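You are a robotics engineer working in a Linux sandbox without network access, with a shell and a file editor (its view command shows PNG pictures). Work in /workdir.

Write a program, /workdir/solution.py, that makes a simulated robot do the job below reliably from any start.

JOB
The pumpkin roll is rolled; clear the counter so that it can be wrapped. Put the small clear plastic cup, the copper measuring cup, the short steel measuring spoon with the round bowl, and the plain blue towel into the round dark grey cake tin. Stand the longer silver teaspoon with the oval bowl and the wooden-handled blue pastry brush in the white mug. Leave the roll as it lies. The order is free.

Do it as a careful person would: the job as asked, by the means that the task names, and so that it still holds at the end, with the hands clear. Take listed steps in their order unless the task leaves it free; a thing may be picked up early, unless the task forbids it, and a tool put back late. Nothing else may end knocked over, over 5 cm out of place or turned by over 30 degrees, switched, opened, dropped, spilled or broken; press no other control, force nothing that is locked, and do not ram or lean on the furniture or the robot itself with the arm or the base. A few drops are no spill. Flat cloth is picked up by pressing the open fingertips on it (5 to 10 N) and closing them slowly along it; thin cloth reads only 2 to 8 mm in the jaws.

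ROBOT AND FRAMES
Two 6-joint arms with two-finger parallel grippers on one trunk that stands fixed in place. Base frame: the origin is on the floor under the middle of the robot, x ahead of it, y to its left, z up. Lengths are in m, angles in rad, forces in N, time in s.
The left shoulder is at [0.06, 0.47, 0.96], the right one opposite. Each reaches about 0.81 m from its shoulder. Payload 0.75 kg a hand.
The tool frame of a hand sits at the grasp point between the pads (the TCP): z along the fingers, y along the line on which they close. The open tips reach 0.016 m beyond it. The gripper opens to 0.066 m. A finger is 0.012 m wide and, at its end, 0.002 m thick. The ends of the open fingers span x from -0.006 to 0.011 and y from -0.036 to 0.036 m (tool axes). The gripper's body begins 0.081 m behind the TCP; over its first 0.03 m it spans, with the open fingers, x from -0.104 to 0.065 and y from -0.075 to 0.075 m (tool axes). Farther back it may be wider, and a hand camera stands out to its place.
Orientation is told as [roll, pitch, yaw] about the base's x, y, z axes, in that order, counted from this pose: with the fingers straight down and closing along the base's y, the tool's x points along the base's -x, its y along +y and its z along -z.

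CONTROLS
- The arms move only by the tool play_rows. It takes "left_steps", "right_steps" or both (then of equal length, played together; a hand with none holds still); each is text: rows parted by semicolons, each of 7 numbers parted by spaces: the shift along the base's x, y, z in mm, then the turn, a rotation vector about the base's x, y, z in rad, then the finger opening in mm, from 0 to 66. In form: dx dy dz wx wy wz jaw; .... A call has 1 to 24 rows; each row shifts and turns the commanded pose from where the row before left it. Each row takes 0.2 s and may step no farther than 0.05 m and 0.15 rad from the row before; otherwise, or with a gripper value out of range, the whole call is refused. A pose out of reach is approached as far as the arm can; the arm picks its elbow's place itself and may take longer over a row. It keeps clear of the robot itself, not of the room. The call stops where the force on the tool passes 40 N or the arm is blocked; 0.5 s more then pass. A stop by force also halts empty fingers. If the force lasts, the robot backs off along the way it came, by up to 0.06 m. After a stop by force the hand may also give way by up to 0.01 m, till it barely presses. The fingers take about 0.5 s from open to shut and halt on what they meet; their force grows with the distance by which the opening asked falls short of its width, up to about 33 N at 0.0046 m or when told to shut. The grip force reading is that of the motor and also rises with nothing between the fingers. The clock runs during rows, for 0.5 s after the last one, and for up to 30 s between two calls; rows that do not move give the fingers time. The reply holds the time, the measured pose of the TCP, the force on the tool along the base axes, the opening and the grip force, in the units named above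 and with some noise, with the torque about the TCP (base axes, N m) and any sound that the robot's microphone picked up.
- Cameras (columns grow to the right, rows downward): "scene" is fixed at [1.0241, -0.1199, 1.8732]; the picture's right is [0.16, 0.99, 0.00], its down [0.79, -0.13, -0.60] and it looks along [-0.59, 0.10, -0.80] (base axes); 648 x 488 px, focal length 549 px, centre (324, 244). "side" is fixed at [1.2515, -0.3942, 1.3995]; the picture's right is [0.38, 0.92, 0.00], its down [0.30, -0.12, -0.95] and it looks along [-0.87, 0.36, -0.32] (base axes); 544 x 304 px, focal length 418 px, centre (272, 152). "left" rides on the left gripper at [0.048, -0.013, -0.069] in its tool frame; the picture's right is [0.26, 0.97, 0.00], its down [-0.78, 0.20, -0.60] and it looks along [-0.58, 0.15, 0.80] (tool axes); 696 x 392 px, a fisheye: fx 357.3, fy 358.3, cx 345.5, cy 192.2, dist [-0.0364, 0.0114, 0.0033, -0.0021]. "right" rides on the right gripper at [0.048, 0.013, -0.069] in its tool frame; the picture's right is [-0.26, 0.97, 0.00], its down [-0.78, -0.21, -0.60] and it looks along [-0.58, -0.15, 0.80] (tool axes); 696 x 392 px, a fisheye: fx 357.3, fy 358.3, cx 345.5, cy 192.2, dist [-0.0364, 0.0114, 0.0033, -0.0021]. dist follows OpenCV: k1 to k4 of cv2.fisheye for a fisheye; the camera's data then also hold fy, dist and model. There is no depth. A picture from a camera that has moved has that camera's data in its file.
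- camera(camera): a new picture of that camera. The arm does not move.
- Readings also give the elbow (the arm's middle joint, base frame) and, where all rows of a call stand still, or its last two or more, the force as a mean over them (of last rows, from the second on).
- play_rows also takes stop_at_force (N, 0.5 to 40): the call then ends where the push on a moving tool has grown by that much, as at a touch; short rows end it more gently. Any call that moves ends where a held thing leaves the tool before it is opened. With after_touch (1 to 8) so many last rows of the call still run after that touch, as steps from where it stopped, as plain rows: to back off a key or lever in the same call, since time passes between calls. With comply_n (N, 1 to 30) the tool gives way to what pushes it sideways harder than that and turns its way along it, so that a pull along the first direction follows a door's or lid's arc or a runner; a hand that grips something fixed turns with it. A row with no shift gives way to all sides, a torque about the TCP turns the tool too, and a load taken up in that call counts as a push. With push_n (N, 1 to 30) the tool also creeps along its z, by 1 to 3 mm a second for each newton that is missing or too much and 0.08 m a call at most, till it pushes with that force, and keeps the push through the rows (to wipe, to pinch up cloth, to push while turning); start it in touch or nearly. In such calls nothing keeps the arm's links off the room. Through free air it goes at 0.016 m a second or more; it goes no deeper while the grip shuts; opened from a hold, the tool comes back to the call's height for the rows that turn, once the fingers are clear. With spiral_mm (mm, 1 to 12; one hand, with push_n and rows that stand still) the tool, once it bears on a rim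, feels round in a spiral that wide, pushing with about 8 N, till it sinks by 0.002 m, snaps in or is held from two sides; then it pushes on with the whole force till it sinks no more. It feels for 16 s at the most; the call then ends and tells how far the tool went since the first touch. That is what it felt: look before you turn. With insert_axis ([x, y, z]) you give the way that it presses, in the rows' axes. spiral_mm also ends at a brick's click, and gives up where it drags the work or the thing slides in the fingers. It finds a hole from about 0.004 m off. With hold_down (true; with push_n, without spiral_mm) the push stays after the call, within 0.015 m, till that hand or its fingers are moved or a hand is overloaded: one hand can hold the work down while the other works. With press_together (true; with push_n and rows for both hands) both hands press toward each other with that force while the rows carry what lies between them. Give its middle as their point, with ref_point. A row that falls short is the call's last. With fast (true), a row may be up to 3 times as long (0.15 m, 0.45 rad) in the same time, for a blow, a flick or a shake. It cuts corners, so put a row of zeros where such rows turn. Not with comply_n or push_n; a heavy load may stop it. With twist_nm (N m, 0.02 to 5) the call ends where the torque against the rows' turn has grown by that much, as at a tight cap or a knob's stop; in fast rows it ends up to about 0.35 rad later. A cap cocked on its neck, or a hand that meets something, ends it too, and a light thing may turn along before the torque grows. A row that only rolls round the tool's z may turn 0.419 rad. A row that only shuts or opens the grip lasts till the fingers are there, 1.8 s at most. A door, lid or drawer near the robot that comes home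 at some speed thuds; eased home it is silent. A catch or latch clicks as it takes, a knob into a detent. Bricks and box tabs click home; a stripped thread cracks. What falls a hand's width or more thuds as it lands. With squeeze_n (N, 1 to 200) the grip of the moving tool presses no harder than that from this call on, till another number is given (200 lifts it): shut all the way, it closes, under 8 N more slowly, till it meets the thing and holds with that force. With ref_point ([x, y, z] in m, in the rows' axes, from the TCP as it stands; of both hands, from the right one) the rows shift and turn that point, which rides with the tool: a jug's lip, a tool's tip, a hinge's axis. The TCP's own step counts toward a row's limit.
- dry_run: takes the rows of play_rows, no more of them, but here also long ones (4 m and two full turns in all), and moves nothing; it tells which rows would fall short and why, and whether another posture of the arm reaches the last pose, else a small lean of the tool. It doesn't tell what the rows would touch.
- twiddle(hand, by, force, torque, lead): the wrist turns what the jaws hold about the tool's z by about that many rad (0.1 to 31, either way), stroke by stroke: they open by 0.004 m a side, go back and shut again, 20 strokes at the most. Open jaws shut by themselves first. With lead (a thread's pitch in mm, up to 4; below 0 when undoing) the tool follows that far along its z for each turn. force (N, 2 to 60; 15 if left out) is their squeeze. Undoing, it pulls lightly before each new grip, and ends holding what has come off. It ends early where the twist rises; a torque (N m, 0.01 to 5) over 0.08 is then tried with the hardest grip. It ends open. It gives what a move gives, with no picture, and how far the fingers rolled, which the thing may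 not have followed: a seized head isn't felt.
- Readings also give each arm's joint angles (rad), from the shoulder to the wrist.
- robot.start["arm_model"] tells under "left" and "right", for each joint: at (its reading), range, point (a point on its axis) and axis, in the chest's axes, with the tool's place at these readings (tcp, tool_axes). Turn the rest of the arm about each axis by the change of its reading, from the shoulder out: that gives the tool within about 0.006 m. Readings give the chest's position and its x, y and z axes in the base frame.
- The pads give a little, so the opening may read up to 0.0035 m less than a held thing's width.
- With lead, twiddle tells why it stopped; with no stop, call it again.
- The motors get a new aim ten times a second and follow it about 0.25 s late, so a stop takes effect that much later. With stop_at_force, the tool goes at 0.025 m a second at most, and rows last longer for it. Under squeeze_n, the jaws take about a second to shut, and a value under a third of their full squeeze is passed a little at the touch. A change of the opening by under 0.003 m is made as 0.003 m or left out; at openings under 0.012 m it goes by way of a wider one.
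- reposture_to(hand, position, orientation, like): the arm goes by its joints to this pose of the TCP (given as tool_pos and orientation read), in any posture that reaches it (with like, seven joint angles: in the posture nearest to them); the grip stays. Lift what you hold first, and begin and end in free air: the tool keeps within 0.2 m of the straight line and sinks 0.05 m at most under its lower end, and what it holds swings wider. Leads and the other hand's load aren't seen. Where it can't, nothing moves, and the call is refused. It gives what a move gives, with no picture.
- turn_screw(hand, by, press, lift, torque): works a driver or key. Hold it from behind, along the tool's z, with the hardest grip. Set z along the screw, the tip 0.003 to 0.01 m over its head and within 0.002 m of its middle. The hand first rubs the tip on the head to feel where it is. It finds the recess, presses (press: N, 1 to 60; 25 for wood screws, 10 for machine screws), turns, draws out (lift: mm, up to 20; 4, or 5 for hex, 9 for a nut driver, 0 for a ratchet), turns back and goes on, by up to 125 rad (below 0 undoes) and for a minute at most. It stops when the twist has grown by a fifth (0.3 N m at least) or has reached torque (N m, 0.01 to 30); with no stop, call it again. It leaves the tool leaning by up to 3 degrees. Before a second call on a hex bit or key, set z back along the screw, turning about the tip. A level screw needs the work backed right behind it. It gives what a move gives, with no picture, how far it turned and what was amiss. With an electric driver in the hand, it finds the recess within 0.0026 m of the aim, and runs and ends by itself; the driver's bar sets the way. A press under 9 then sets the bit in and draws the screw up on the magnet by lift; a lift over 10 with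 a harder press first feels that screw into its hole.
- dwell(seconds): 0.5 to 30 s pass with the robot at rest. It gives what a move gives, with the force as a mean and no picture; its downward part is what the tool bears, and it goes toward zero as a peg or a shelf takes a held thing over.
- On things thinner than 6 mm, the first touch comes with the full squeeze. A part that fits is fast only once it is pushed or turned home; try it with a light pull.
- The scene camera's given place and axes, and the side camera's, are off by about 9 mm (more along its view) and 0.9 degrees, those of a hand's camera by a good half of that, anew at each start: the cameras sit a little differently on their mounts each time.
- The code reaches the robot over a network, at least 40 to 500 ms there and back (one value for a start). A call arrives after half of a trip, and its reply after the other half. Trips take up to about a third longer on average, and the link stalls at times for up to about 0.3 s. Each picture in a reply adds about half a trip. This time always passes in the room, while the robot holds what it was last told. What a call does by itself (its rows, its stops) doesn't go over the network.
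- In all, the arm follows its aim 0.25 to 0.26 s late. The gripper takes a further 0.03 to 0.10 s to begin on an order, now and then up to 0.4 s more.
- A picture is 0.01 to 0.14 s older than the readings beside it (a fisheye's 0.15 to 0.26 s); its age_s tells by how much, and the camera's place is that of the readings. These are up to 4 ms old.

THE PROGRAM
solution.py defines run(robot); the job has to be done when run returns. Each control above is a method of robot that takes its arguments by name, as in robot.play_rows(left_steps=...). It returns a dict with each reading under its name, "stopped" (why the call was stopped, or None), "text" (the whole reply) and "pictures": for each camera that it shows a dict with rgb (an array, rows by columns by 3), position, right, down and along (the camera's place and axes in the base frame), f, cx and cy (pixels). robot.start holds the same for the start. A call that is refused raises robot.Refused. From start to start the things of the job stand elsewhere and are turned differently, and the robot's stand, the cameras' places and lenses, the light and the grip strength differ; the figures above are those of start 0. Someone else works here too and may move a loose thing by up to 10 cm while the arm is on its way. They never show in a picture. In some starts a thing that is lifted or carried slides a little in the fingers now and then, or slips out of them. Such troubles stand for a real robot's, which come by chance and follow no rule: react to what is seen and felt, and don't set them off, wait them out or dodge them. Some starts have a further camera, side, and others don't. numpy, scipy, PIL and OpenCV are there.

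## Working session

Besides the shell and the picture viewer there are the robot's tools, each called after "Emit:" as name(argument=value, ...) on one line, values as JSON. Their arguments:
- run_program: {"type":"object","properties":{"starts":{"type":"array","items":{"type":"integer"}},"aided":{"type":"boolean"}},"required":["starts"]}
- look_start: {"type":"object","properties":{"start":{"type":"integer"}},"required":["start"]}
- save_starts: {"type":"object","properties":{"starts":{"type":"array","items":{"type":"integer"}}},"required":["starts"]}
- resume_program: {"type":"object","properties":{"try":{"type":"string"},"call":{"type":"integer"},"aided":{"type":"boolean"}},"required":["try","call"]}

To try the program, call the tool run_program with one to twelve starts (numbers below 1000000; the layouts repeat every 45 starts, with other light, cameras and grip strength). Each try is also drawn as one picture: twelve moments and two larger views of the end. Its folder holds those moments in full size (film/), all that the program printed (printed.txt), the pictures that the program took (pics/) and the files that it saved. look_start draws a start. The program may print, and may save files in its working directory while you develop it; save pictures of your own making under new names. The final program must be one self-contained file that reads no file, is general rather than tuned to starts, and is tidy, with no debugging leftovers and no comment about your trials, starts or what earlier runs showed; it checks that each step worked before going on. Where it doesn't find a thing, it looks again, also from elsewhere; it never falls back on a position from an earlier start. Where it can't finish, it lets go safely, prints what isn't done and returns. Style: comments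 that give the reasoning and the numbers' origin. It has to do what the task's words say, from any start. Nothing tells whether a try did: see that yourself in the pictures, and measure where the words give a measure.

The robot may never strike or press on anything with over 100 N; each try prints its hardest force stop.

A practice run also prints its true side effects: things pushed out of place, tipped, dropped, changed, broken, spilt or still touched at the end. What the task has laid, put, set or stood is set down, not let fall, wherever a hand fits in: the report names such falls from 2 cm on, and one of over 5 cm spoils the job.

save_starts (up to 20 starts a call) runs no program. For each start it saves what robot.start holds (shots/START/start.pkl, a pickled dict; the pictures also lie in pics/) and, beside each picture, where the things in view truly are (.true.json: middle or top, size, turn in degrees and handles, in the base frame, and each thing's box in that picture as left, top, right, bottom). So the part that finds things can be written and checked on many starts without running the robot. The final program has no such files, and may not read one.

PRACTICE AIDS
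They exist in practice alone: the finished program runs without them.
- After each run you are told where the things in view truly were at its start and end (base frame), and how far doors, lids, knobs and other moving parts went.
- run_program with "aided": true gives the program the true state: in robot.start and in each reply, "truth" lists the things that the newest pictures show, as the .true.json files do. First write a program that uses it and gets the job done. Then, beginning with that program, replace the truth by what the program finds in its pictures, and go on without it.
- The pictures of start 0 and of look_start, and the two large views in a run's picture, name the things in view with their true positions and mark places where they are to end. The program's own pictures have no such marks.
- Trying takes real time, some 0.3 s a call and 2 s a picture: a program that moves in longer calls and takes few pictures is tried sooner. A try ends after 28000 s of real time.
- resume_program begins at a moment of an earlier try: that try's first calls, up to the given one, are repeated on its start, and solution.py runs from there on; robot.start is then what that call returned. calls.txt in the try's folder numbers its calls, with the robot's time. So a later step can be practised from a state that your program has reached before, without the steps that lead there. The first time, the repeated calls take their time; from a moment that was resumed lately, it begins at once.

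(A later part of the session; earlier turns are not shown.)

```bash
cd /workdir && cat src/h_route.py src/i_plan.py
```

```text
# ---------------------------------------------------------------- keeping clear

class Room:
    """What the hand has to keep clear of: the counter, `firm` shapes, and `loose` ones that a
    thing in the hand may nudge aside."""

    FAR = 0.035

    def __init__(self, firm=(), loose=(), floor=TOP):
        self.firm, self.loose, self.floor = list(firm), list(loose), floor

    def distance(self, points, radius=0.0):
        """Of balls from the nearest shape, up to FAR; the counter is not counted."""
        distance = np.full(points.shape[:-1], self.FAR)
        for shape in self.firm + self.loose:
            distance = np.minimum(distance, shape.distance(points) - radius)
        return distance

    def least(self, points):
        """The least distance for each entry of the first axis."""
        return self.distance(points).min(tuple(range(1, points.ndim - 1)))

    def gap(self, points, radius=0.0):
        """The least distance of each set of balls from the things and the counter."""
        return np.minimum(self.distance(points, radius), points[..., 2] - radius - self.floor).min(-1)

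    def body_gap(self, arm, q):
        """The same for the forearm (35 mm thick about its axis) and the hand but its fingers."""
        elbow, wrist, tcp, axes = arm.chain(q)
        forearm = np.linspace(elbow, wrist, 8, axis=-2)
        return np.minimum(self.gap(forearm, 0.035), self.gap(carried(arm.palm, tcp, axes)))

    def whole_gap(self, arm, q):
        return np.minimum(self.body_gap(arm, q), self.gap(carried(arm.tip(), *arm.pose(q))))


def carried(points, tcp, axes):
    """Points given in tool axes, for each of the tool's poses."""
    return tcp[..., None, :] + points @ inverse(axes)


def route(arm, goal, room, urgent=False):
    """Joint waypoints to `goal` that keep 30 mm clear, or as much as the two ends allow. If they
    can, they also pass higher than the mug, for it may be moved while the arm is on its way.
    An `urgent` move takes the best way even if it is tight."""
    def faults(vias):
        """By how much this way comes too near, and a cost for keeping less than is wished."""
        path = densify(np.vstack([arm.q, vias, goal]), 0.03)
        tcp, axes = arm.pose(path)
        gone = np.r_[0, np.cumsum(np.linalg.norm(np.diff(tcp, axis=0), axis=1))]

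        def lack(values, slope, enough):
            needed = np.minimum(values[0] + slope * gone, values[-1] + slope * (gone[-1] - gone))
            return np.maximum(np.minimum(needed - 0.004, enough) - values, 0).max()

        gap, height = room.whole_gap(arm, path), carried(arm.tip(), tcp, axes)[..., 2].min(1)
        return lack(gap, 0.06, 0.014), lack(gap, 0.2, 0.03) + 0.2 * lack(height, 0.5, MUG_RIM + 0.01)

    low, high = np.minimum(LOW, arm.q), np.maximum(HIGH, arm.q)
    best, least = None, (np.inf, np.inf)
    # First up and over: a turn of the shoulder lifts the hand about 0.6 m a rad.
    for lifts in sorted(zip(*combinations(*[(0, .07, .14, .22, .32, .45)] * 2)), key=sum):
        first, last = np.array([arm.q, goal]) - np.outer(lifts, np.eye(6)[1])
        vias = np.clip([first, (first + last) / 2, last], low, high)
        too_near, cost = faults(vias)
        if (found := (too_near, cost + 0.005 * sum(lifts))) < least:
            best, least = vias, found
        if cost == 0:
            break
    # Then, if need be, random detours.
    for count in range(400):
        if least[0] == 0:
            break
        change = RANDOM.normal(0, (0.05, 0.12, 0.25)[count % 3], (3, 6)) * (RANDOM.random((3, 1)) < 0.6)
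        vias = np.clip(best + change, low, high)
        if (found := faults(vias)) < least:
            best, least = vias, found
    if least[0] > 0.001 and not urgent:
        raise NoWay('no free way for the %s arm' % arm.side)
    return np.vstack([best, goal])


def visibility(view, clear, points):
    pixels = np.round(view.project(points)).astype(int)
    return clear[np.clip(pixels[..., 1], 0, len(clear) - 1),
                 np.clip(pixels[..., 0], 0, clear.shape[1] - 1)]


def best_view(arm, spots, earlier, room, distance, roll=None):
    """Joint angles from which the hand's camera adds the most to the `earlier` views of `spots`.
    `roll` asks for a wrist angle."""
    random, count = np.random.default_rng(len(earlier)), 5000
    lens = arm.lens
    lens.opening = arm.opening
    lens.place()
    lens_tcp, lens_axes = arm.pose(lens.q)
    # The picture is free of the fingers from its top edge down to about row 120.
    eye, ray = lens.mount[0], lens.mount[1] @ lens.rays(np.array([lens.centre[0], 95]))
    target = spots[random.integers(len(spots), size=count)]
    outward = np.arctan2(*(target - SHOULDER[arm.side]).T[1::-1])
    axes = tool_axes(outward + random.uniform(-1.6, 1.6, count), random.uniform(-.3, 1.1, count),
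                     random.uniform(-np.pi, np.pi, count))
    tcp = target - apply(axes, eye + ray * distance * random.uniform(1, 1.5, (count, 1)))
    q = arm.solve(tcp, axes)
    usable = (slack(q) > 0.05) & (q[:, 2] > CRANK + 0.55) & ((axes @ ray)[:, 2] < -0.55)
    if roll is not None:
        usable &= np.abs(q[:, 5] - roll) < 0.6
    tcp, axes, q = (a[usable][:400] for a in (tcp, axes, q))
    sight = spots - (tcp + axes @ eye)[:, None]
    length, sight = np.linalg.norm(sight, axis=-1), unit(sight)
    worth = (visibility(lens, lens.unblocked(), lens_tcp + (spots - tcp[:, None]) @ axes @ lens_axes.T)
             * np.maximum(-sight[..., 2], 0) * np.minimum(1, distance / length))
    for view in earlier:
        # A second look is worth little from the same side and more from another.
        before = unit(spots - view.position)
        near = np.linalg.norm(spots - view.position, axis=-1) < 1.7 * distance
        apart = 1 - np.exp(-((sight - before) ** 2).sum(-1) / 0.2)
        worth *= np.where(near & (visibility(view, view.unblocked(), spots) > 0),
                          0.25 + 0.45 * apart, 1)
    worth /= 1 + 0.05 * np.abs(q - arm.q).max(1, keepdims=True)
    order = np.argsort(-worth.mean(1))
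    order = order[room.whole_gap(arm, q[order]) > 0.03][:3000 // len(spots)]
    # Nothing may stand in the line of sight.
    lines = spots[:, None] + sight[order][:, :, None] * np.arange(0.025, distance, 0.01)[:, None]
    worth = (worth[order] * ramp(room.distance(lines).min(-1), 0.003, 0.012)).mean(1)
    if not worth.any():
        raise NoWay('no place to look from')
    return q[order[worth.argmax()]]


# ---------------------------------------------------------------- planning


AWKWARD, FORBIDDEN = 10, 50     # costs; an easy grip or drop costs 1 to 3
WITHDRAW = 0.06         # so far back the fingers are free of a handle that crosses them at a slant


class Options:
    """Arrays that describe many ways to grip or set down a thing: the tool's pose (tcp, axes),
    the way from there `back` to where the hand hovers, the fingers' `opening` and a `cost`."""

    def __init__(self, **arrays):
        self.__dict__.update(arrays)

    def __len__(self):
        return len(self.cost)

    def __getitem__(self, index):
        return Options(**{name: array[index] for name, array in vars(self).items()})

    def __add__(self, other):
        return Options(**{name: np.concatenate([array, vars(other)[name]]) for name, array in vars(self).items()})

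    def alone(self):
        """One option, as an array of one."""
        return Options(**{name: np.array([value]) for name, value in vars(self).items()})

    def best(self, count, limit=FORBIDDEN):
        order = np.argsort(self.cost)[:count]
        return self[order[self.cost[order] < limit]]


def crowding(gap, least, scale):
    """The cost of a gap: forbidden under `least`, and fading over `scale` from there."""
    return 3 * np.exp(np.minimum((least - gap) / scale, 5)) + FORBIDDEN * (gap < least)


def stretching(q):
    """The cost of a posture. As the elbow straightens, its friction reads as an ever greater
    force on the tool, which reaches the robot's 40 N stop at a bend of about 0.35 rad."""
    return crowding(slack(q), 0.01, 0.06) + 2 * (0.4 / np.maximum(q[..., 2] - CRANK, 0.2)) ** 4


def appraise(arm, options, room, load=None, count=40):
    """The most promising options, with the cost of coming near the arm's limits or anything else."""
    shares = np.array([0, 0.15, 0.35, 0.65, 1])[:, None, None]
    options = options[options.cost < FORBIDDEN]
    options.q = arm.solve(options.tcp + shares * options.back, options.axes).swapaxes(0, 1)
    options.cost = options.cost + stretching(options.q).max(1)
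    options = options.best(60 * count)

    def touching(options, stations, few):
        """The hand arrives within about 3 mm; the clouds' spacing hides 2 mm more of a load."""
        pose = arm.pose(options.q[:, stations])
        fingers = finger_points(options.opening)[:, None, ::7 if few else 1]
        cost = crowding(room.least(carried(fingers, *pose)), 0.003, 0.004)
        if load is not None:
            points = carried(load[:40 if few else None], *pose)
            cost += crowding(Room(room.firm).least(points), 0.004, 0.003)
            cost += 8 * np.exp(-Room(room.loose).least(points) / 0.004)
        return cost

    # A first sifting by a few points saves most of the work.
    options = options[np.argsort(options.cost + touching(options, [0], True))[:8 * count]]
    options.cost += crowding(room.body_gap(arm, options.q[:, 0]), 0.004, 0.008)
    rough = options.cost + touching(options, [0, 2, 3], True)
    for chosen in np.split(np.argsort(rough), range(count, len(rough), count)):
        batch = options[chosen]
        batch.cost += touching(batch, range(5), False)
        batch.cost += crowding(room.body_gap(arm, batch.q[:, 2:]).min(1), 0.004, 0.002)
        if (batch.cost < FORBIDDEN).any() or (rough[chosen] > FORBIDDEN).any():
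            break
    return batch.best(count, np.inf)


def grips(thing, choices):
    """Ways to grip a lying thing, one for each row of six choices between -1 and 1."""
    place, side, slanted, pitch, turn, skew = np.clip(choices, -1, 0.999).T
    x, z, width, is_round = thing.kind.grips[np.int_((place + 1) / 2 * len(thing.kind.grips))].T
    point = thing.world(np.stack([x, 0 * x, z], -1))
    # The fingers close across a handle. Round a round body they may turn freely about its axis,
    # and on a cup that lies on its side they may close askew, up to across its corners.
    pitch, turn, skew = 1.08 * pitch, turn * is_round, skew * is_round
    on_side, upside_down = abs(thing.axes[2, 2]) < 0.7, is_round * (thing.axes[2, 2] < -0.7)
    azimuth = thing.yaw + np.pi * (side > 0) + (0.8 * skew if on_side else np.pi / 2 * turn)
    roll = 0.55 * turn if on_side else 0.3 * skew * upside_down
    axes = about(2, azimuth) @ about(0, roll) @ about(1, pitch) @ DOWN
    width += 0.01 * np.abs(skew) * on_side
    opening = np.minimum(width + 0.02, OPEN)
    # The thing lies 13 mm behind the fingertips if the counter allows. Beside a round body these
    # stay 3 mm above it, but beside a flat handle they are aimed into it, so that they surely touch.
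    tcp = point - axes @ (0.0025, 0, 0.003)
    lowest = carried(finger_points(np.where(upside_down, width, opening), [.016]), tcp, axes)[..., 2].min(1)
    raised = np.maximum(thing.level + np.where(is_round, 0.003, -0.001) - lowest, 0)
    # A cup that is upside down narrows upward and squirts out of the pads, unless one at least
    # bears on its very rim: the tips' lowest corners go down on the counter, just past its middle.
    tips = carried(finger_points(0, [.016]), tcp, axes)
    weight = np.exp((tips[..., 2].min(1, keepdims=True) - tips[..., 2]) / 0.001)[..., None]
    corner = (tips * weight).sum(1) / weight.sum(1) - 0.003 * axes[..., 2]
    tcp += np.where(upside_down[:, None], np.c_[(point - corner)[:, :2], thing.level - 0.002 - lowest],
                    raised[:, None] * UP)
    back = 0.06 * unit(unit(UP - axes[:, 2:, 1] * axes[..., 1]) - (slanted[:, None] > 0) * axes[..., 2])
    cost = 0.8 * pitch ** 2 + 0.2 * (slanted > 0) + 3 * np.linalg.norm(point - thing.cloud.mean(0), axis=1)
    cost += 3 * roll ** 2 + 1.5 * skew ** 2 + (raised / 0.003) ** 2 if on_side else 30 * roll ** 2
    return Options(tcp=tcp, axes=axes, back=back, opening=opening, cost=cost, point=point, width=width,
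                   choices=choices)


def good_grips(arm, thing, room):
    """The ways in which this arm can take the thing, the cheapest first: random ones, and more
    of them near the best of these."""
    def appraised(choices, count):
        options = appraise(arm, grips(thing, choices), room, count=count)
        # The open fingers must not come down on the thing itself.
        fingers = carried(finger_points(options.opening)[:, None], *arm.pose(options.q[:, :3]))
        options.cost += crowding(Room([thing]).least(fingers), 0.003, 0.002)
        return options.best(count, np.inf)

    options = appraised(RANDOM.uniform(-1, 1, (4000 if thing.kind.grips[:, 3].any() else 500, 6)), 300)
    if len(options) and options.cost[0] > 3:
        options += appraised(RANDOM.choice(options.choices[:10], 1000) + RANDOM.normal(0, 0.07, (1000, 6)), 40)
    return options.best(len(options))


def suited(options, thing, home):
    """A utensil goes into the mug head down: head up it is top-heavy, and its head can catch on the
    fingers. These stay above the rim, so 0.1 m of it have to lie below them."""
    along = (options.point - thing.position) @ thing.axes[:, 0]
    return options[(along - thing.kind.span[0] > 0.1) | (home.kind is TIN)]


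def into_tin(choices, arm, held, grip, tin):
    """Ways to set a held thing down on the floor of the tin, one for each row of choices."""
    count = len(choices)
    # The rim is in the way of a slanted hand, so the hand rights itself partly and the thing tips.
    righted = np.arccos(np.clip(-grip.axes[2, 2], -1, 1)) * np.abs(choices[:, :1])
    axes = (about(2, np.pi * choices[:, 1])
            @ rot(righted * unit(np.cross(UP, grip.axes[:, 2]) + (1e-9, 0, 0))) @ grip.axes)
    cloud = np.vstack([held.cloud[:80], finger_points(grip.opening, [.016])]) @ inverse(axes)
    offset = 0.07 * choices[:, 2:5] * (1, 1, 0)
    tcp = tin.middle + offset
    tcp[:, 2] = TIN_FLOOR + 0.002 - cloud[..., 2].min(1)
    level = held.cloud[:80] @ grip.axes[2]
    sinking = cloud[:, :80, 2].mean(1) - cloud[..., 2].min(1) - (level.mean() - level.min())
    # Things go to the wall, and rather to the far one, which suits a slanted hand. That leaves
    # room for the next ones.
    cost = ((sinking / 0.008) ** 2 + righted[:, 0] ** 2 + 3 - 30 * np.linalg.norm(offset, axis=1)
            - 10 * offset @ unit(tin.middle - SHOULDER[arm.side]))
    cost[np.linalg.norm((offset[:, None] + cloud)[..., :2], axis=-1).max(1) > TIN_INSIDE - 0.005] = np.inf
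    return Options(tcp=tcp, axes=axes, back=np.tile(UP * (TIN_RIM - TIN_FLOOR + 0.025), (count, 1)),
                   opening=np.full(count, min(grip.width + 0.012, OPEN)), cost=cost)


def into_mug(choices, arm, held, grip, mug):
    """Ways to stand a held utensil on the floor of the mug, one for each row of choices."""
    count, axis = len(choices), mug.middle * (1, 1, 0)
    side = heading(np.pi * choices[:, 0])
    foot = 0.012 * (side + choices[:, 1:2] * side + choices[:, 2:3] * np.cross(UP, side))
    top = (0.02 + 0.008 * choices[:, 3:4]) * side
    position, turned = standing(held.kind, foot + (MUG_FLOOR + 0.005) * UP, top + MUG_RIM * UP,
                                np.pi * choices[:, 4])
    axes = turned @ held.axes.T
    cloud = carried(held.kind.cloud[:60], position, turned)
    inside = cloud[..., 2] < MUG_RIM
    wall = MUG_INSIDE - (np.linalg.norm(cloud[..., :2], axis=-1) * inside).max(1)
    # Each keeps to one half of the mug, which leaves room for the other. It leans toward that
    # side by about 8 degrees: enough to tip against the rim, too little for its foot to slide.
    trespass = np.where(inside, 0.006 - apply(cloud, side), 0).max(1)
    cost = ((trespass / 0.006) ** 2 + ((((top - foot) * side).sum(1) - 0.012) / 0.006) ** 2
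            + 2 * np.maximum(axes[:, 2, 2] + 0.4, 0))
    cost[(wall < 0.004) | (axes[:, 2, 2] > 0.05)] = np.inf
    tcp, back = axis + position - axes @ held.position, np.tile((MUG_RIM - MUG_FLOOR + 0.015) * UP, (count, 1))
    withdrawn = np.array([tcp, tcp + back]) - WITHDRAW * axes[..., 2]
    cost += crowding(slack(arm.solve(withdrawn, axes)).min(0), 0, 0.02)
    return Options(tcp=tcp, axes=axes, back=back, opening=np.full(count, grip.width + 0.024), cost=cost)


def drops(arm, held, grip, home, room, spreads=(0.15, 0.05), like=None):
    """The cheapest way in which this arm can put a held thing into its home, or None. Random ones
    are tried, or those near `like`, and then others ever nearer to the best of them."""
    choices = RANDOM.uniform(-1, 1, (3000 if home.kind is TIN else 12000, 5))
    if like is not None:
        choices = np.vstack([like.choices, like.choices + RANDOM.normal(0, 0.1, (600, 5)), choices])
    for spread in *spreads, 0:
        options = (into_tin if home.kind is TIN else into_mug)(choices, arm, held, grip, home)
        options.choices = choices
        options = appraise(arm, options, room, held.cloud)
        if not len(options):
            return None
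        best = options.choices[:5]
        choices = np.vstack([best, RANDOM.choice(best, 600) + RANDOM.normal(0, spread, (600, 5))])
    return options[0] if options.cost[0] < FORBIDDEN else None


def direct_plan(arms, thing, home, room, tries=8):
    """The cheapest way to take the thing straight to its home: (cost, arm, grip, drop)."""
    best = np.inf, None, None, None
    for arm in arms:
        if np.linalg.norm(home.middle - SHOULDER[arm.side]) > 0.83:     # beyond the fingertips
            continue
        options = suited(good_grips(arm, thing, room), thing, home)
        for _ in range(tries):
            if not len(options) or options.cost[0] + 2 > best[0]:
                break
            grip = options[0]
            drop = drops(arm, thing.seen_from(grip.tcp, grip.axes), grip, home, room, [0.12])
            if drop is not None and grip.cost + drop.cost < best[0]:
                best = grip.cost + drop.cost, arm, grip, drop
            # The next one to be tried has to differ in place or direction.
            options = options[(np.linalg.norm(options.point - grip.point, axis=1) > 0.025)
                              | (np.linalg.norm(options.axes - grip.axes, axis=(1, 2)) > 0.4)]
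    return best


def pinches(towel, count=3000):
    """Ways to pinch up the towel: at its middle, closing along its long side. It then hangs
    as a fold that is only as wide as its short side, and so fits into the tin."""
    middle = towel.mean(0)
    x, y, _ = np.linalg.svd(towel - middle, full_matrices=False)[2][0]
    dx, dy, turn, pitch = RANDOM.normal(0, 1, (4, count)) * RANDOM.uniform(0, 2, count)
    azimuth = np.arctan2(-x, y) + np.pi * RANDOM.integers(2, size=count) + 0.3 * turn
    tcp = middle + np.c_[0.012 * dx, 0.012 * dy, np.full(count, 0.026)]
    return Options(tcp=tcp, axes=tool_axes(azimuth, 0.15 * pitch), back=np.tile(0.1 * UP, (count, 1)),
                   opening=np.full(count, OPEN), cost=dx ** 2 + dy ** 2 + turn ** 2 + pitch ** 2)


def towel_drops(tin, count=4000):
    """Ways to lower the hanging towel into the middle of the tin, as far as the fingers can go."""
    offset = RANDOM.uniform(-1, 1, (count, 3)) * (0.015, 0.015, 0.025) + 0.025 * UP
    tilt, azimuth, roll = RANDOM.uniform((0, -1.5, -np.pi), (0.8, 1.5, np.pi), (count, 3)).T
    # At the hover its hem is 15 mm above the rim.
    tcp = tin.middle * (1, 1, 0) + (TOP + 0.05) * UP + offset
    back = (TIN_RIM + 0.125 - tcp[:, 2:]) * UP
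    cost = ((offset / (0.01, 0.01, 0.02)) ** 2).sum(1) + 3 * tilt ** 2
    return Options(tcp=tcp, axes=tool_axes(azimuth, tilt, roll), back=back,
                   opening=np.full(count, 0.035), cost=cost)


def onto_counter(options, thing, target):
    """These grips, moved along with the thing to the target."""
    turn = target.axes @ thing.axes.T
    moved = options[:]
    moved.tcp = target.position + (options.tcp - thing.position) @ turn.T + 0.002 * UP
    moved.axes, moved.back = turn @ options.axes, options.back @ turn.T
    moved.index = np.arange(len(options))
    return moved


def free_places(thing, bare, room, count=30000):
    """Random poses in which the thing would lie on bare counter and 15 mm clear of everything,
    with a cost for lying near the counter's edge or near other things."""
    inside = distance_transform_edt(np.pad(bare, 1))[1:-1, 1:-1] * COUNTER.cell
    cells = np.argwhere(inside > 0.015)
    spot = COUNTER.at(RANDOM.choice(cells, count) + RANDOM.uniform(-0.5, 0.5, (count, 2)))
    yaw, model = RANDOM.uniform(-np.pi, np.pi, count), Thing.lying(thing.kind, np.zeros(3), 0, thing.rest)
    position = spot * (1, 1, 0) + about(2, yaw) @ model.position
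    axes = about(2, yaw) @ model.axes
    cloud = carried(thing.kind.cloud[:20], position, axes)
    margin = map_coordinates(inside, np.moveaxis(COUNTER.index(cloud), -1, 0), order=1).min(1)
    places = Options(spot=spot, yaw=yaw, position=position, axes=axes, cost=crowding(margin, 0.008, 0.012))
    places = places[margin > 0.008]
    places.cost += crowding(room.least(cloud[margin > 0.008]), 0.015, 0.006)
    return places.best(count)


def strain(arm, options, thing, places):
    """For each of the places, the cost of the easiest of these grips there, by reach alone."""
    turn = (places.axes @ thing.axes.T)[:, None]
    tcp = places.position[:, None] + apply(turn, options.tcp - thing.position)
    cost = options.cost + stretching(arm.solve(tcp, turn @ options.axes))
    return cost.min(1, initial=FORBIDDEN)


def relay_plan(arms, thing, home, room, bare, tries=6):
    """A way to lay the thing down where the arm nearest to its home can go on with it:
    (cost of both moves, arm, grip, place)."""
    taker = min(arms, key=lambda arm: np.linalg.norm(home.middle - SHOULDER[arm.side]))
    givers = {arm: good_grips(arm, thing, room).best(150) for arm in arms}
    places = free_places(thing, bare, room)
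    places = places[RANDOM.permutation(len(places))[:4000]]
    places.total = places.cost + np.min([strain(arm, options[::4], thing, places)
                                         for arm, options in givers.items()], 0)
    places = places[places.total < FORBIDDEN]
    places.total += strain(taker, suited(grips(thing, RANDOM.uniform(-1, 1, (300, 6))), thing, home)[:80], thing, places)
    places = places[np.argsort(places.total)]
    places = places[places.total < FORBIDDEN]
    best = np.inf, None, None, None
    while len(places) and tries > 0:
        place = places[0]
        target = Thing.lying(thing.kind, place.spot, place.yaw, thing.rest)
        ways = [(way.cost[0], arm, options[way.index[0]]) for arm, options in givers.items()
                for way in [appraise(arm, onto_counter(options, thing, target), room, count=8).best(1)]
                if len(way)]
        cost, arm, grip = min(ways, key=lambda way: way[0], default=best[:1] + (None, None))
        cost += place.cost + direct_plan([taker], target, home, room, 3)[0] if ways else np.inf
        if cost < best[0]:
            best = cost, arm, grip, target
        tries -= 1 if np.isfinite(cost) else 0.15
        # The next one to be tried has to differ in place or direction.
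        places = places[apart(places.spot, place.spot) / 0.04 + np.abs(wrap(places.yaw - place.yaw)) / 0.5 > 1]
    return best
```

```bash
cd /workdir && cat src/c_cam.py; cat exp/dbg.py; cat t_plan.py; cat t_hd2.py; cat t_st2.py; cat rp.py; cat mkexp.sh; ls runs | tail -30
```

```text
# ---------------------------------------------------------------- pictures

class View:
    """One picture with its lens and, after calibration, its true pose. `arm` carries the camera;
    `screens` are hulls of what stood in its way."""

    def __init__(self, picture, arm=None, screens=()):
        self.rgb, self.screens = picture['rgb'], screens
        self.focal = np.array([picture['f'], picture.get('fy', picture['f'])])
        self.centre = np.array([picture['cx'], picture['cy']])
        self.dist = np.array(picture['dist']) if picture.get('model') == 'fisheye' else None
        u, _, vt = np.linalg.svd(np.array([picture['right'], picture['down'], picture['along']]).T)
        self.mount = np.array(picture['position'], float), u @ vt
        self.arm = arm
        if arm:
            self.q, self.opening = arm.q.copy(), arm.opening
            tcp, axes = arm.nominal(self.q)
            self.mount = (self.mount[0] - tcp) @ axes, axes.T @ self.mount[1]
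        self.nudge = np.zeros(6)        # shift and turn of this one picture
        self.place()

    def pose_with(self, errors):
        position, axes = self.mount
        if self.arm:
            _, _, tcp, tool = self.arm.chain(self.q, errors)
            position, axes = tcp + tool @ (position + errors[12:15]), tool @ rot(errors[15:]) @ axes
        return position + self.nudge[:3], rot(self.nudge[3:]) @ axes

    def place(self):
        self.position, self.axes = self.pose_with(self.arm.errors if self.arm else None)

    def stretch(self, angle):
        """The fisheye's radius in the picture over the angle off its axis."""
        a, k = np.minimum(angle, 1.4) ** 2, self.dist
        return 1 + a * (k[0] + a * (k[1] + a * (k[2] + a * k[3])))

    def project(self, points):
        p = (points - self.position) @ self.axes
        if self.dist is None:
            return p[..., :2] / np.maximum(p[..., 2:], 1e-3) * self.focal + self.centre
        radius = np.hypot(p[..., :1], p[..., 1:2]) + 1e-12
        angle = np.arctan2(radius, p[..., 2:])
        return p[..., :2] * (angle * self.stretch(angle) / radius) * self.focal + self.centre

    def rays(self, pixels):
        """Unit directions in the camera's own axes."""
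        p = (pixels - self.centre) / self.focal
        if self.dist is None:
            return unit(np.concatenate([p, np.ones_like(p[..., :1])], -1))
        radius = np.linalg.norm(p, axis=-1, keepdims=True) + 1e-12
        angle = radius
        for _ in range(6):
            angle = radius / self.stretch(angle)
        return np.concatenate([p * np.sin(angle) / radius, np.cos(angle)], -1)

    def cover(self, parts):
        """The mask of the pixels that these convex clusters of points cover."""
        mask = np.zeros(self.rgb.shape[:2], np.uint8)
        for part in parts:
            if ((part - self.position) @ self.axes[:, 2]).min() > 0:
                fill_hull(mask, self.project(part))
        return mask

    @cached_property
    def colours(self):
        return colours(self)

    @cached_property
    def clear(self):
        return self.unblocked() & (1 - self.cover(self.screens))

    def unblocked(self):
        """The mask of the pixels that show the room, not the hand's own fingers."""
        mask = np.zeros(self.rgb.shape[:2], np.uint8)
        if self.arm:
            tcp, axes = self.arm.pose(self.q)
            fingers = tcp + finger_points(self.opening, np.linspace(.016, -.072, 23)) @ axes.T
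            mask = self.cover(finger[i:i + 2].reshape(-1, 3) for i in range(22)
                              for finger in fingers.reshape(2, 23, 6, 3))
            # The lens leaves the corners black.
            mask |= cv2.circle(np.ones_like(mask), tuple(self.centre.astype(int)), 365, 0, -1)
        return cv2.erode(1 - mask, np.ones((11, 11)), borderValue=0)


def fill_hull(image, pixels, value=1):
    corners = np.round(np.clip(pixels, -4000, 4000) * 16).astype(np.int32)
    cv2.fillConvexPoly(image, cv2.convexHull(corners), value, cv2.LINE_8, 4)


class Grid:
    """A map of part of the counter from above: rows run along x, columns along y."""

    COARSE = 8      # pixel places are smooth, so they are worked out for every eighth cell only

    def __init__(self, low, high, cell=0.001):
        self.low, self.cell = np.array(low[:2], float), cell
        size = (np.array(high[:2]) - self.low) / cell / self.COARSE
        self.shape = tuple(int(n) * self.COARSE for n in np.ceil(size))

    def points(self, z=TOP, every=1):
        x, y = (self.low[i] + (np.arange(0, self.shape[i], every) + (every - 1) / 2) * self.cell
                for i in (0, 1))
        return np.stack(np.broadcast_arrays(x[:, None], y[None], z), -1)

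    def at(self, index, z=TOP):
        xy = self.low + np.asarray(index) * self.cell
        return np.concatenate([xy, np.full(xy.shape[:-1] + (1,), z)], -1)

    def index(self, points):
        return (points[..., :2] - self.low) / self.cell

    def enlarge(self, coarse):
        return cv2.resize(coarse.astype(np.float32), self.shape[::-1])

    def pixels(self, view, z=TOP):
        return self.enlarge(view.project(self.points(z, self.COARSE)))

    def footprint(self, view, z=TOP):
        """The length on the counter that one pixel of the view covers."""
        square = ((self.points(z, self.COARSE) - view.position) ** 2).sum(-1)
        return self.enlarge(square / max(view.position[2] - z, 0.01) / view.focal[0])


def blur(image, sigma):
    return cv2.GaussianBlur(image, (0, 0), sigma)


def masked_blur(image, mask, sigma):
    return blur(image * mask, sigma) / (blur(mask, sigma) + 1e-4)


def sample(image, pixels):
    return cv2.remap(image, pixels, None, cv2.INTER_LINEAR)


# ---------------------------------------------------------------- calibration

# The counter is speckled and flat. Matching its speckles between pictures ties all cameras
# together, and the hands' pictures then tell the errors of the arms to within a millimetre.

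WORK_AREA = (0.2, -0.48), (0.9, 0.8)      # what the two arms reach of the counter, with a margin


def speckles(view, grid):
    """The counter's speckles as this view shows them from above, and where it shows them."""
    rgb = view.rgb.astype(np.float32)
    red, green, blue = cv2.split(blur(rgb, 2))
    light = (red + green + blue) / 3
    beige = (light > 0.5 * np.percentile(light, 90)) & (red >= 0.99 * blue) & (blue > 0.45 * red)
    beige = cv2.erode(beige.astype(np.float32), np.ones((5, 5)), borderValue=0)
    pixels = grid.pixels(view)
    mask = ((sample(beige, pixels) > 0.5) & (grid.footprint(view) < 0.0045)).astype(np.float32)
    per_cell = grid.cell * view.focal[0] / (view.position[2] - TOP)
    grey = sample(blur(np.log(rgb.mean(-1) + 10), max(0.3, 0.3 * per_cell)), pixels)
    # Speckles are 2 to 6 mm across; clipping keeps the edges of things from outweighing them.
    band = (masked_blur(grey, mask, 1.1) - masked_blur(grey, mask, 3)) * mask
    return np.clip(band / (masked_blur(np.abs(band), mask, 6) + 1e-3), -2.5, 2.5), mask


def match_speckles(first, second, reach, half=16, spacing=20, most=40):
    """Pairs of map cells that show the same patch of counter and agree with one another."""
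    (a, mask_a), (b, mask_b) = first, second
    size, rim = (2 * half + 1,) * 2, half + reach + 1
    shared = cv2.blur(mask_a, size) * cv2.blur(mask_b, size)
    spots = np.argwhere(shared[rim:-rim:spacing, rim:-rim:spacing] > 0.7) * spacing + rim
    pairs = []
    for i, j in np.random.default_rng(0).permutation(spots)[:most]:
        score = cv2.matchTemplate(b[i - rim + 1:i + rim, j - rim + 1:j + rim],
                                  a[i - half:i + half + 1, j - half:j + half + 1],
                                  cv2.TM_CCORR_NORMED)
        _, best, _, (v, u) = cv2.minMaxLoc(score)
        if best < 0.4 or min(u, v) == 0 or max(u, v) == 2 * reach:
            continue
        # A parabola through the peak's neighbours gives the fraction of a cell.
        before, after = score[[u - 1, u], [v, v - 1]], score[[u + 1, u], [v, v + 1]]
        peak = (u, v) + (before - after) / (2 * (before + after - 2 * best) - 1e-9)
        score[max(u - 3, 0):u + 4, max(v - 3, 0):v + 4] = 0
        if score.max() < 0.85 * best:
            pairs.append([(i, j), peak + (i - reach, j - reach)])
    if len(pairs) < 8:
        return None
    here, there = np.array(pairs, np.float32).transpose(1, 0, 2).copy()
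    model, agree = cv2.estimateAffine2D(here, there, ransacReprojThreshold=2.5 + reach / 20)
    if model is None or agree.sum() < 8:
        return None
    return here[agree.ravel() > 0], there[agree.ravel() > 0]


def link_terms(a, b, rays_a, rays_b):
    """By what angles b misses the counter points that a sees, the derivative of that by the
    shifts and turns of a and of b, and the points' distances from b."""
    def crossed(v):
        return inverse(np.cross(np.eye(3), v[:, None]))
    slope = rays_a @ a.axes.T
    slope = slope / slope[:, 2:]
    reach = slope * (TOP - a.position[2])
    onto_counter = np.eye(3) - slope[:, :, None] * UP
    offset = a.position + reach - b.position
    distance, toward = np.linalg.norm(offset, axis=1), unit(offset)
    across = (np.eye(3) - toward[:, :, None] * toward[:, None]) / distance[:, None, None]
    seen = rays_b @ b.axes.T
    moved = across @ onto_counter
    derivative = np.concatenate([moved, moved @ crossed(reach), -across, -crossed(seen)], -1)
    return toward - seen, derivative, distance


def adjust(arms, views, links):
    """Gauss-Newton fit of the arms' errors and the pictures' nudges; gives the median miss."""
    # The scene camera is off by about 9 mm and 0.9 degrees; a hand's picture only by rounding.
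    spread = np.concatenate([Kinematics.SPREAD] * len(arms) + [
        np.repeat((.0004, .001) if view.arm else (.008, .012), 3) for view in views])
    ends = np.cumsum([18] * len(arms) + [6] * len(views))
    for step in range(8):
        state = np.concatenate([arm.errors for arm in arms] + [view.nudge for view in views])
        effect = {}
        for view, end in zip(views, ends[len(arms):]):
            effect[view] = np.zeros((6, len(state)))
            effect[view][:, end - 6:end] = np.eye(6)
            for k in range(18 if view.arm else 0):
                position, axes = view.pose_with(view.arm.errors + 1e-6 * np.eye(18)[k])
                effect[view][:, 18 * arms.index(view.arm) + k] = 1e6 * np.r_[
                    position - view.position, rotvec(axes @ view.axes.T)]
        normal, gradient, misses = np.diag(spread ** -2.0), state / spread ** 2, []
        for a, b, rays_a, rays_b in links:
            residual, derivative, distance = link_terms(a, b, rays_a, rays_b)
            miss = np.linalg.norm(residual, axis=1) * distance
            misses.append(miss)
            # A match is good to 0.5 mm; once the fit is near, wrong ones lose their weight.
            weight = (distance / 0.0005) ** 2 / (1 + (miss / (0.02 if step < 3 else 0.0007)) ** 2)
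            weighted = (derivative * weight[:, None, None]).reshape(-1, 12).T
            both = np.vstack([effect[a], effect[b]])
            normal += both.T @ (weighted @ derivative.reshape(-1, 12)) @ both
            gradient += both.T @ (weighted @ residual.ravel())
        parts = np.split(state - np.linalg.solve(normal, gradient), ends[:-1])
        for arm, part in zip(arms, parts):
            arm.errors = part
        for view, part in zip(views, parts[len(arms):]):
            view.nudge = part
            view.place()
    return np.median(np.concatenate(misses))


def calibrate(arms, views):
    """Fit the arms and the scene camera (the first view); tells whether the fit can be trusted."""
    grid = Grid(*WORK_AREA)
    # Uncalibrated pictures are up to 40 mm apart on the counter, fitted ones under 5 mm.
    for reach, partners in (40, 3), (40, 3), (5, 5):
        maps = [speckles(view, grid) for view in views]
        links, count = [], dict.fromkeys(views, 0)
        for i, a in enumerate(views[1:], 1):
            overlap = [(maps[i][1][::8, ::8] * mask[::8, ::8]).sum() * (j != i)
                       for j, (_, mask) in enumerate(maps)]
            for j in {0, *np.argsort(overlap)[-partners:]} - {i}:
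                cells = match_speckles(maps[i], maps[j], reach)
                if cells:
                    b = views[j]
                    links.append((a, b, *(unit(grid.at(c) - v.position) @ v.axes
                                          for v, c in zip((a, b), cells))))
                    count[a] += len(cells[0])
                    count[b] += len(cells[0])
        if not links:
            return False
        miss = adjust(arms, views, links)
    tied = [view.arm for view in views if count[view] >= 30]
    return miss < 0.001 and None in tied and all(tied.count(arm) >= 4 for arm in arms)



# ================= development logging (not part of the final program)
import pickle, time, sys, traceback, builtins
np.set_printoptions(precision=1, suppress=True, linewidth=220)
_out = open('out.txt', 'w'); _S = dict(t=0, n=0, truth={}, pics=0, job=None); _D = []
_NAMES = {'clear cup': 'small clear cup', 'copper cup': 'copper measuring cup', 'measuring spoon': 'steel measuring spoon'}
def L(*a): builtins.print('[%3d %4.0fs]' % (_S['n'], _S['t']), *a, file=_out, flush=True)
def print(*a):
    L('PRINT', *a); builtins.print(*a); e = sys.exc_info()[1]
    if e and not isinstance(e, Trouble): L('CRASH', traceback.format_exc())
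class _Abort(BaseException): pass
class _Robot:
    def __init__(s, r): s.r = r; s.start = r.start; s.Refused = r.Refused; s.note(r.start)
    def note(s, r):
        _S['t'] = r.get('time', _S['t'])
        for t in r.get('truth', []): _S['truth'][t['name']] = dict(t, n=_S['n'])
        if r.get('stopped'): L('STOPPED', r['stopped'], r['text'][:300].replace('\n', ' '))
        for k in r:
            if 'sound' in k or 'hear' in k: L('SOUND', r[k])
    def __getattr__(s, k):
        def f(**a):
            if _S['pics'] > 170: raise _Abort()
            r = getattr(s.r, k)(**a); _S['n'] += 1; _S['pics'] += k == 'camera'; s.note(r); return r
        return f
def _d(v): return dict(focal=v.focal, centre=v.centre, dist=v.dist, position=v.position, axes=v.axes, side=v.arm and v.arm.side, clear=np.packbits(v.clear), n=v.n, before=getattr(v, 'before', None))
def _t(t): return None if t is None else dict({k: x for k, x in vars(t).items() if k != 'kind'}, kind=t.kind.name)
def _dump(tag, views, **k):
    j = _S['job']; _D.append(dict(tag=tag, n=_S['n'], views=[_d(v) for v in views], things={k.name: _t(t) for k, t in j.things.items()}, stowed=[k.name for k in j.stowed], truth=dict(_S['truth']),
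        arms={a.side: dict(pose=a.pose(a.q), opening=a.opening, held=_t(a.held), hulls=a.hulls()) for a in j.arms}, **k))
def _s(t):
    if t is None: return 'None'
    o = '%s %s' % (t.kind.name, t.middle * 1000)
    if hasattr(t, 'yaw'): o += ' yaw %d rest %d' % (np.degrees(t.yaw), t.rest)
    if hasattr(t, 'score'): o += ' sc %.2f seen %.2f' % (t.score, t.seen)
    return o
def _truth(kind):
    t = _S['truth'].get(_NAMES.get(kind.name, kind.name))
    return '' if not t else 'TRUE@%d %s %s' % (t['n'], np.array(t['centre']) * 1000, {k: x for k, x in t.items() if k in ('yaw', 'top_z', 'tilt', 'tilt_deg')})
def _wrap(owner, name, after=None, before=None):
    f = getattr(owner, name) if owner else globals()[name]
    def g(*a, **k):
        if before: before(*a, **k)
        t0 = time.process_time(); r = f(*a, **k); _S['dt'] = time.process_time() - t0
        if after: after(r, *a, **k)
        return r
    if owner: setattr(owner, name, g)
    else: globals()[name] = g
def _g(g): return 'tilt %d roll %d cost %.1f open %d' % (np.degrees(np.arccos(-g.axes[2, 2])), np.degrees(np.arcsin(g.axes[2, 1])), g.cost, g.opening * 1000)
_wrap(View, '__init__', lambda r, v, *a: setattr(v, 'n', _S['pics']))
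_wrap(None, 'calibrate', lambda r, arms, v: L('calibrate', r, len(v), '%.0fs' % _S['dt']))
_wrap(None, 'search', lambda r, kind, v, *a, **k: L('  search', len(v), '|'.join(_s(t) for t in r[:1]), ['%.2f' % t.score for t in r[1:3]], _truth(kind), '%.0fs' % _S['dt']))
_wrap(Kitchen, 'survey', lambda r, s: _dump('survey', s.surveyed, slab=s.slab, errors=[a.errors for a in s.arms]))
_wrap(Kitchen, 'look', lambda r, *a, **k: _dump('look', r))
_wrap(Kitchen, 'locate', None, lambda s, kind: L('locate', kind.name))
_wrap(Job, 'stow', None, lambda s, kind: (_S.update(depth=0), L('=== stow', kind.name)))
def _chk(s, views):
    L('  check', len(views), ' '.join('%s:%s' % (k.name[:5], 'x' if t is None else '%.2f/%.2f/%.0f' % (t.score, t.seen, 1000 * np.linalg.norm(t.middle - s.things[k].middle))) for k in s.things if k not in s.stowed and k not in s.lost for t in [refit(s.things[k], views, s.others(k))]))
    if len(views) < 3: _dump('check', views)
_wrap(Kitchen, 'check', None, _chk)
_wrap(None, 'relay_plan', lambda r, *a: L('relay %.1f' % r[0], r[1] and (r[1].side, _g(r[2]), _s(r[3])), '%.0fs' % _S['dt']), lambda *a: _S.update(depth=1))
_wrap(None, 'direct_plan', lambda r, arms, th, *a: _S.get('depth') or L('direct %.1f' % r[0], r[1] and (r[1].side, _g(r[2]), 'x %.3f' % ((r[2].point - th.position) @ th.axes[:, 0]), 'drop', _g(r[3])), '%.0fs' % _S['dt']))
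_wrap(Job, 'plan_drop', lambda r, s, arm, *a: L('  drop', _g(r), r.tcp * 1000, 'lean %d end 1' % np.degrees(np.arccos(abs((r.axes @ arm.held.axes)[2, 0])))))
_wrap(Job, 'reach', lambda r, s, arm, way: (L('  reach miss', r * 1000, 'turn', np.degrees(rotvec(arm.pose(arm.q)[1] @ way.axes.T)), 'F', np.array(arm.reply[arm.side + '_force'])), _S.get('snap') and not arm.held and _dump('reach', [s.picture(arm)])))
_wrap(Arm, 'set_jaw', lambda r, arm, o, **k: o == 0 and L('  shut opening %.1f grip %.1f' % (arm.opening * 1000, arm.reply[arm.side + '_grasp_force'])))
_wrap(Job, 'take', lambda r, s, arm, *a: (L('  lifted opening %.1f' % (arm.opening * 1000)), _S.get('snap') and _dump('lifted', [s.picture(arm, False)])))
_wrap(Job, 'open_hand', None, lambda s, arm, *o: L('  let go at opening %.1f' % (arm.opening * 1000)))
_wrap(Job, 'audit', None, lambda s: L('=== audit'))
_wrap(None, 'towel_lies', lambda r, *a: L('  towel lies', r))
def _rh(r, held, tcp, axes, views):
    h = r.seen_from(tcp, axes); L('  in hand', _s(r), 'shift', (h.position - held.position) * 1000, 'turn', np.degrees(rotvec(h.axes @ held.axes.T)), _truth(r.kind), '%.0fs' % _S['dt']); _dump('held', views, fit=_t(r))
_wrap(None, 'fit_held', _rh)
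_wrap(None, 'fit_standing', lambda r, kind, mug, views: (L('  standing', _s(r), 'az %d foot %d' % (np.degrees(r.azimuth), r.foot * 1000), r.cloud.mean(0) * 1000, _truth(kind), '%.0fs' % _S['dt']), _dump('standing', views, fit=_t(r))))
_wrap(None, 'changes', lambda r, a, b, mug: setattr(r, 'before', a.n))
_wrap(None, 'find_towel', lambda r, *a: L('  towel', None if r is None else (r.mean(0) * 1000, len(r) * .04), _S['truth'].get('plain tea towel', {}).get('centre')))
_wrap(Job, 'easiest', lambda r, s, arms, o, what: L('  ', what, r[0].side, _g(r[1]), r[1].tcp * 1000))
_wrap(Job, 'stow_towel', None, lambda s: L('=== towel'))
_wrap(Kitchen, '__init__', lambda r, s, *a: _S.update(job=s))
_run = run
def run(robot):
    try: _run(_Robot(robot))
    except _Abort: print('too many pictures')
    L('done cpu %.0f' % time.process_time())
    pickle.dump(_D, open('data.pkl', 'wb'))
from t_col import *
from common import load
class FakeArm(Kinematics):
    def __init__(s,side): super().__init__(side); s.palm=np.vstack(palm_parts(side)); s.opening=OPEN
class FakeCounter:
    def __init__(s,T):
        d=np.array(T['cake tin']['centre'])-(.505,.3,0); p=COUNTER.points()-d
        x,y=p[...,0],p[...,1]
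        s.bare=(x>np.interp(y,[-.15,0.0],[.52,.345])+.016)&(x<.76)&(y>-.26)&(y<.2)
        s.cloud=np.vstack([box((.53,.59),(-.34,-.28),(.91,.96),.01),box((.725,.775),(-.275,-.225),(.91,.99),.01),box((.815,.885),(-.285,-.215),(.91,1.11),.01),box((.4,.66),(.63,.73),(.91,.99),.01)])+d*(1,1,0)
def tl(g): return np.degrees(np.arccos(-g.axes[2,2]))
def describe(g,th): return 'w%d t%d r%d b%.2f'%(g.width*1000,tl(g),np.degrees(np.arcsin(g.axes[2,1])),g.q[:,2].min()-CRANK)
ORD={'c':'small clear cup','k':'copper measuring cup','s':'steel measuring spoon','t':'teaspoon','b':'pastry brush'}
if __name__=='__main__':
  arms=[FakeArm('left'),FakeArm('right')]
  for s in map(int,sys.argv[2:]):
    d,T=load(s); W={n:truth_thing(n,T[n]) for n in NAMES}; C=FakeCounter(T); extra=[]; o='%2d'%s; t0=time.time()
    if sys.argv[1][0] in 'tb': o+=' mug %.2f %.2f'%tuple(W['mug'].middle[:2]); [W.pop(ORD[k]) for k in 'cks']
    for key in sys.argv[1]:
        n=ORD[key]; th=W.pop(n); home=W['mug' if key in 'tb' else 'cake tin']
        room=Room([*W.values(),Field(C.cloud,.008)],extra)
        cost,arm,g,w=direct_plan(arms,th,home,room); o+=' | %s %.1f '%(key,cost)
        if arm: o+=arm.side[0]+' '+describe(g,th)+' d%.1f'%w.cost
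        if cost>float(os.environ.get("TH",8)):
            c2,a2,g2,target=relay_plan(arms,th,home,room,C.bare); o+=' REL %.1f'%c2
            if a2 and c2+1<cost:
                o+=' %s %s>'%(a2.side[0],describe(g2,th)); th=target; cost,arm,g,w=direct_plan(arms,th,home,room)
                if arm: o+=arm.side[0]+' '+describe(g,th)
        if arm:
            held=th.seen_from(g.tcp,g.axes); put=held.carried(w.tcp,w.axes)
            if home.kind is MUG:
                u=put.axes[:,0]
                extra.append(put); o+=' [%d t%d %.0f]'%(np.degrees(np.arccos(u[2])),tl(w),1000*Room(extra[:-1]).least(put.cloud[None])[0])
            else: extra.append(put)
        else: W[n]=th
    print(o,'%.0fs'%(time.time()-t0),flush=True)
from t_hd import *
runs=sorted(d[5:] for d in glob.glob('runs/0*') if int(d[5:8])>=17 and os.path.exists(d+'/data.pkl'))
if sys.argv[1:]: runs=sys.argv[1:]
ends=lambda t: t.world(np.array([[t.kind.span[0],0,.005],[t.kind.span[1],0,.005]]))
for r in runs:
    for d in pickle.load(open('runs/'+r+'/data.pkl','rb')):
        d['dir']='/workdir/runs/'+r
        if d['tag']=='held':
            a=[a for a in d['arms'].values() if a['held']][0]; h=thing(a['held']); tcp,axes=a['pose']; V=chviews(d); e=h.carried(tcp,axes)
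            f=fit_held(h,tcp,axes,V); es=fit([e],np.zeros((1,3)),V,(),.001)
            tr=d['truth'].get(h.kind.name); c=np.array(tr['centre'])
            print('%-11s %s %3d %d views  exp sc %.2f err %s | fit sc %.2f seen %.2f err %s  moved %.0f'%(r,h.kind.name[:4],d['n'],len(V),es.score,((ends(e).mean(0)-c)*1000).round(),f.score,f.seen,((ends(f).mean(0)-c)*1000).round(),1000*np.linalg.norm(f.cloud-e.cloud,axis=1).max()),flush=True)
from t_hd import *
runs=sorted(d[5:] for d in glob.glob('runs/0*') if int(d[5:8])>=17 and os.path.exists(d+'/data.pkl'))
if sys.argv[1:]: runs=sys.argv[1:]
ends=lambda t: t.world(np.array([[t.kind.span[0],0,.005],[t.kind.span[1],0,.005]]))
def plain(d):
    out=[]
    for v in views(d):
        if v.arm is None:
            v.screens=[h for a in d['arms'].values() for h in a['hulls']]; del v.__dict__['clear']
        out.append(v)
    return out
if __name__=='__main__':
  for r in runs:
    for d in pickle.load(open('runs/'+r+'/data.pkl','rb')):
        d['dir']='/workdir/runs/'+r
        if d['tag']=='standing' and d['fit']['kind']=='pastry brush':
            mug=thing(d['things']['mug']); old=thing(d['fit']); end=1 if ends(old)[0,2]<ends(old)[1,2] else -1
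            V=plain(d); mask=[]
            for v in V: v.clear=v.clear&(1-(v.cover(mug.hulls[:1])&(1-v.cover(mug.hulls[1:2]))))
            f=fit_standing(BRUSH,end,mug,V)
            tr=d['truth']['pastry brush']; c=np.array(tr['centre'])
            print('%-11s %3d %d views end %d old sc %.2f err %s | colour sc %.2f seen %.2f err %s foot %.3f'%(r,d['n'],len(V),end,old.score,((ends(old).mean(0)-c)*1000).round(),f.score,f.seen,((ends(f).mean(0)-c)*1000).round(),tr['foot_top_z'][0]),flush=True)
# replay helpers: a Kitchen at a logged moment
from vw import *
class FakeArm(Arm):
    def __init__(s,side,e):
        Kinematics.__init__(s,side); s.errors=e; s.palm=np.vstack(palm_parts(side)); s.opening=OPEN; s.held=None; s.q=s.solve(PARKING[side],DOWN)
def kitchen(run,n):
    D=loadrun(run); S=[d for d in D if d['tag']=='survey'][0]; d=[d for d in D if d['n']<=n][-1]
    K=Job.__new__(Job); K.arms=[FakeArm(s,e) for s,e in zip(SHOULDER,S['errors'])]
    K.surveyed=views(S); K.slab=S['slab']; T=[thing(t) for t in S['things'].values()]
    K.ours=[t.cloud for t in T]+[find_towel(K.surveyed,T)]; K.clutter=clutter(K.surveyed,K.slab,K.ours)
    K.things={KINDS[k]:thing(t) for k,t in d['things'].items()}; K.stowed={KINDS[k] for k in d['stowed'] if k in KINDS}; K.lost=set()
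    return K,D,d
def gaps(arm,w,room,load):
    pose=arm.pose(w.q[None]); f=finger_points(np.array([w.opening]))[:,None]
    return 'slack %.3f fingers %.1f load %.1f loose %.1f body %s'%(slack(w.q).min(),1000*room.least(carried(f,*pose))[0],1000*Room(room.firm).least(carried(load,*pose))[0],1000*Room(room.loose).least(carried(load,*pose))[0],np.round(1000*room.body_gap(arm,w.q),1))
#!/bin/sh
# mkexp.sh expfile run 'python line'
cd /workdir; cat src/[a-z]_*.py > solution.py
python - "$2" >> solution.py <<'P'
import sys,pickle,glob
D=pickle.load(open(glob.glob('runs/%s*'%sys.argv[1])[0]+'/data.pkl','rb'))
print('ERRS =',[e.tolist() for e in [d for d in D if 'errors' in d][0]['errors']]); print('ERR = ERRS[0]')
P
echo "$3" >> solution.py; cat exp/$1 >> solution.py; python -m py_compile solution.py
016_start1
016_start2
017_start2
017_start6
017_start7
017_start9
018_start10
018_start15
018_start19
018_start29
019_start15
019_start34
019_start35
019_start36
020_start13
020_start14
020_start16
020_start17
020_start22
020_start6
021_start47
022_start11
022_start12
022_start3
022_start4
022_start5
022_start8
023_start8
024_start8
025_start8
```

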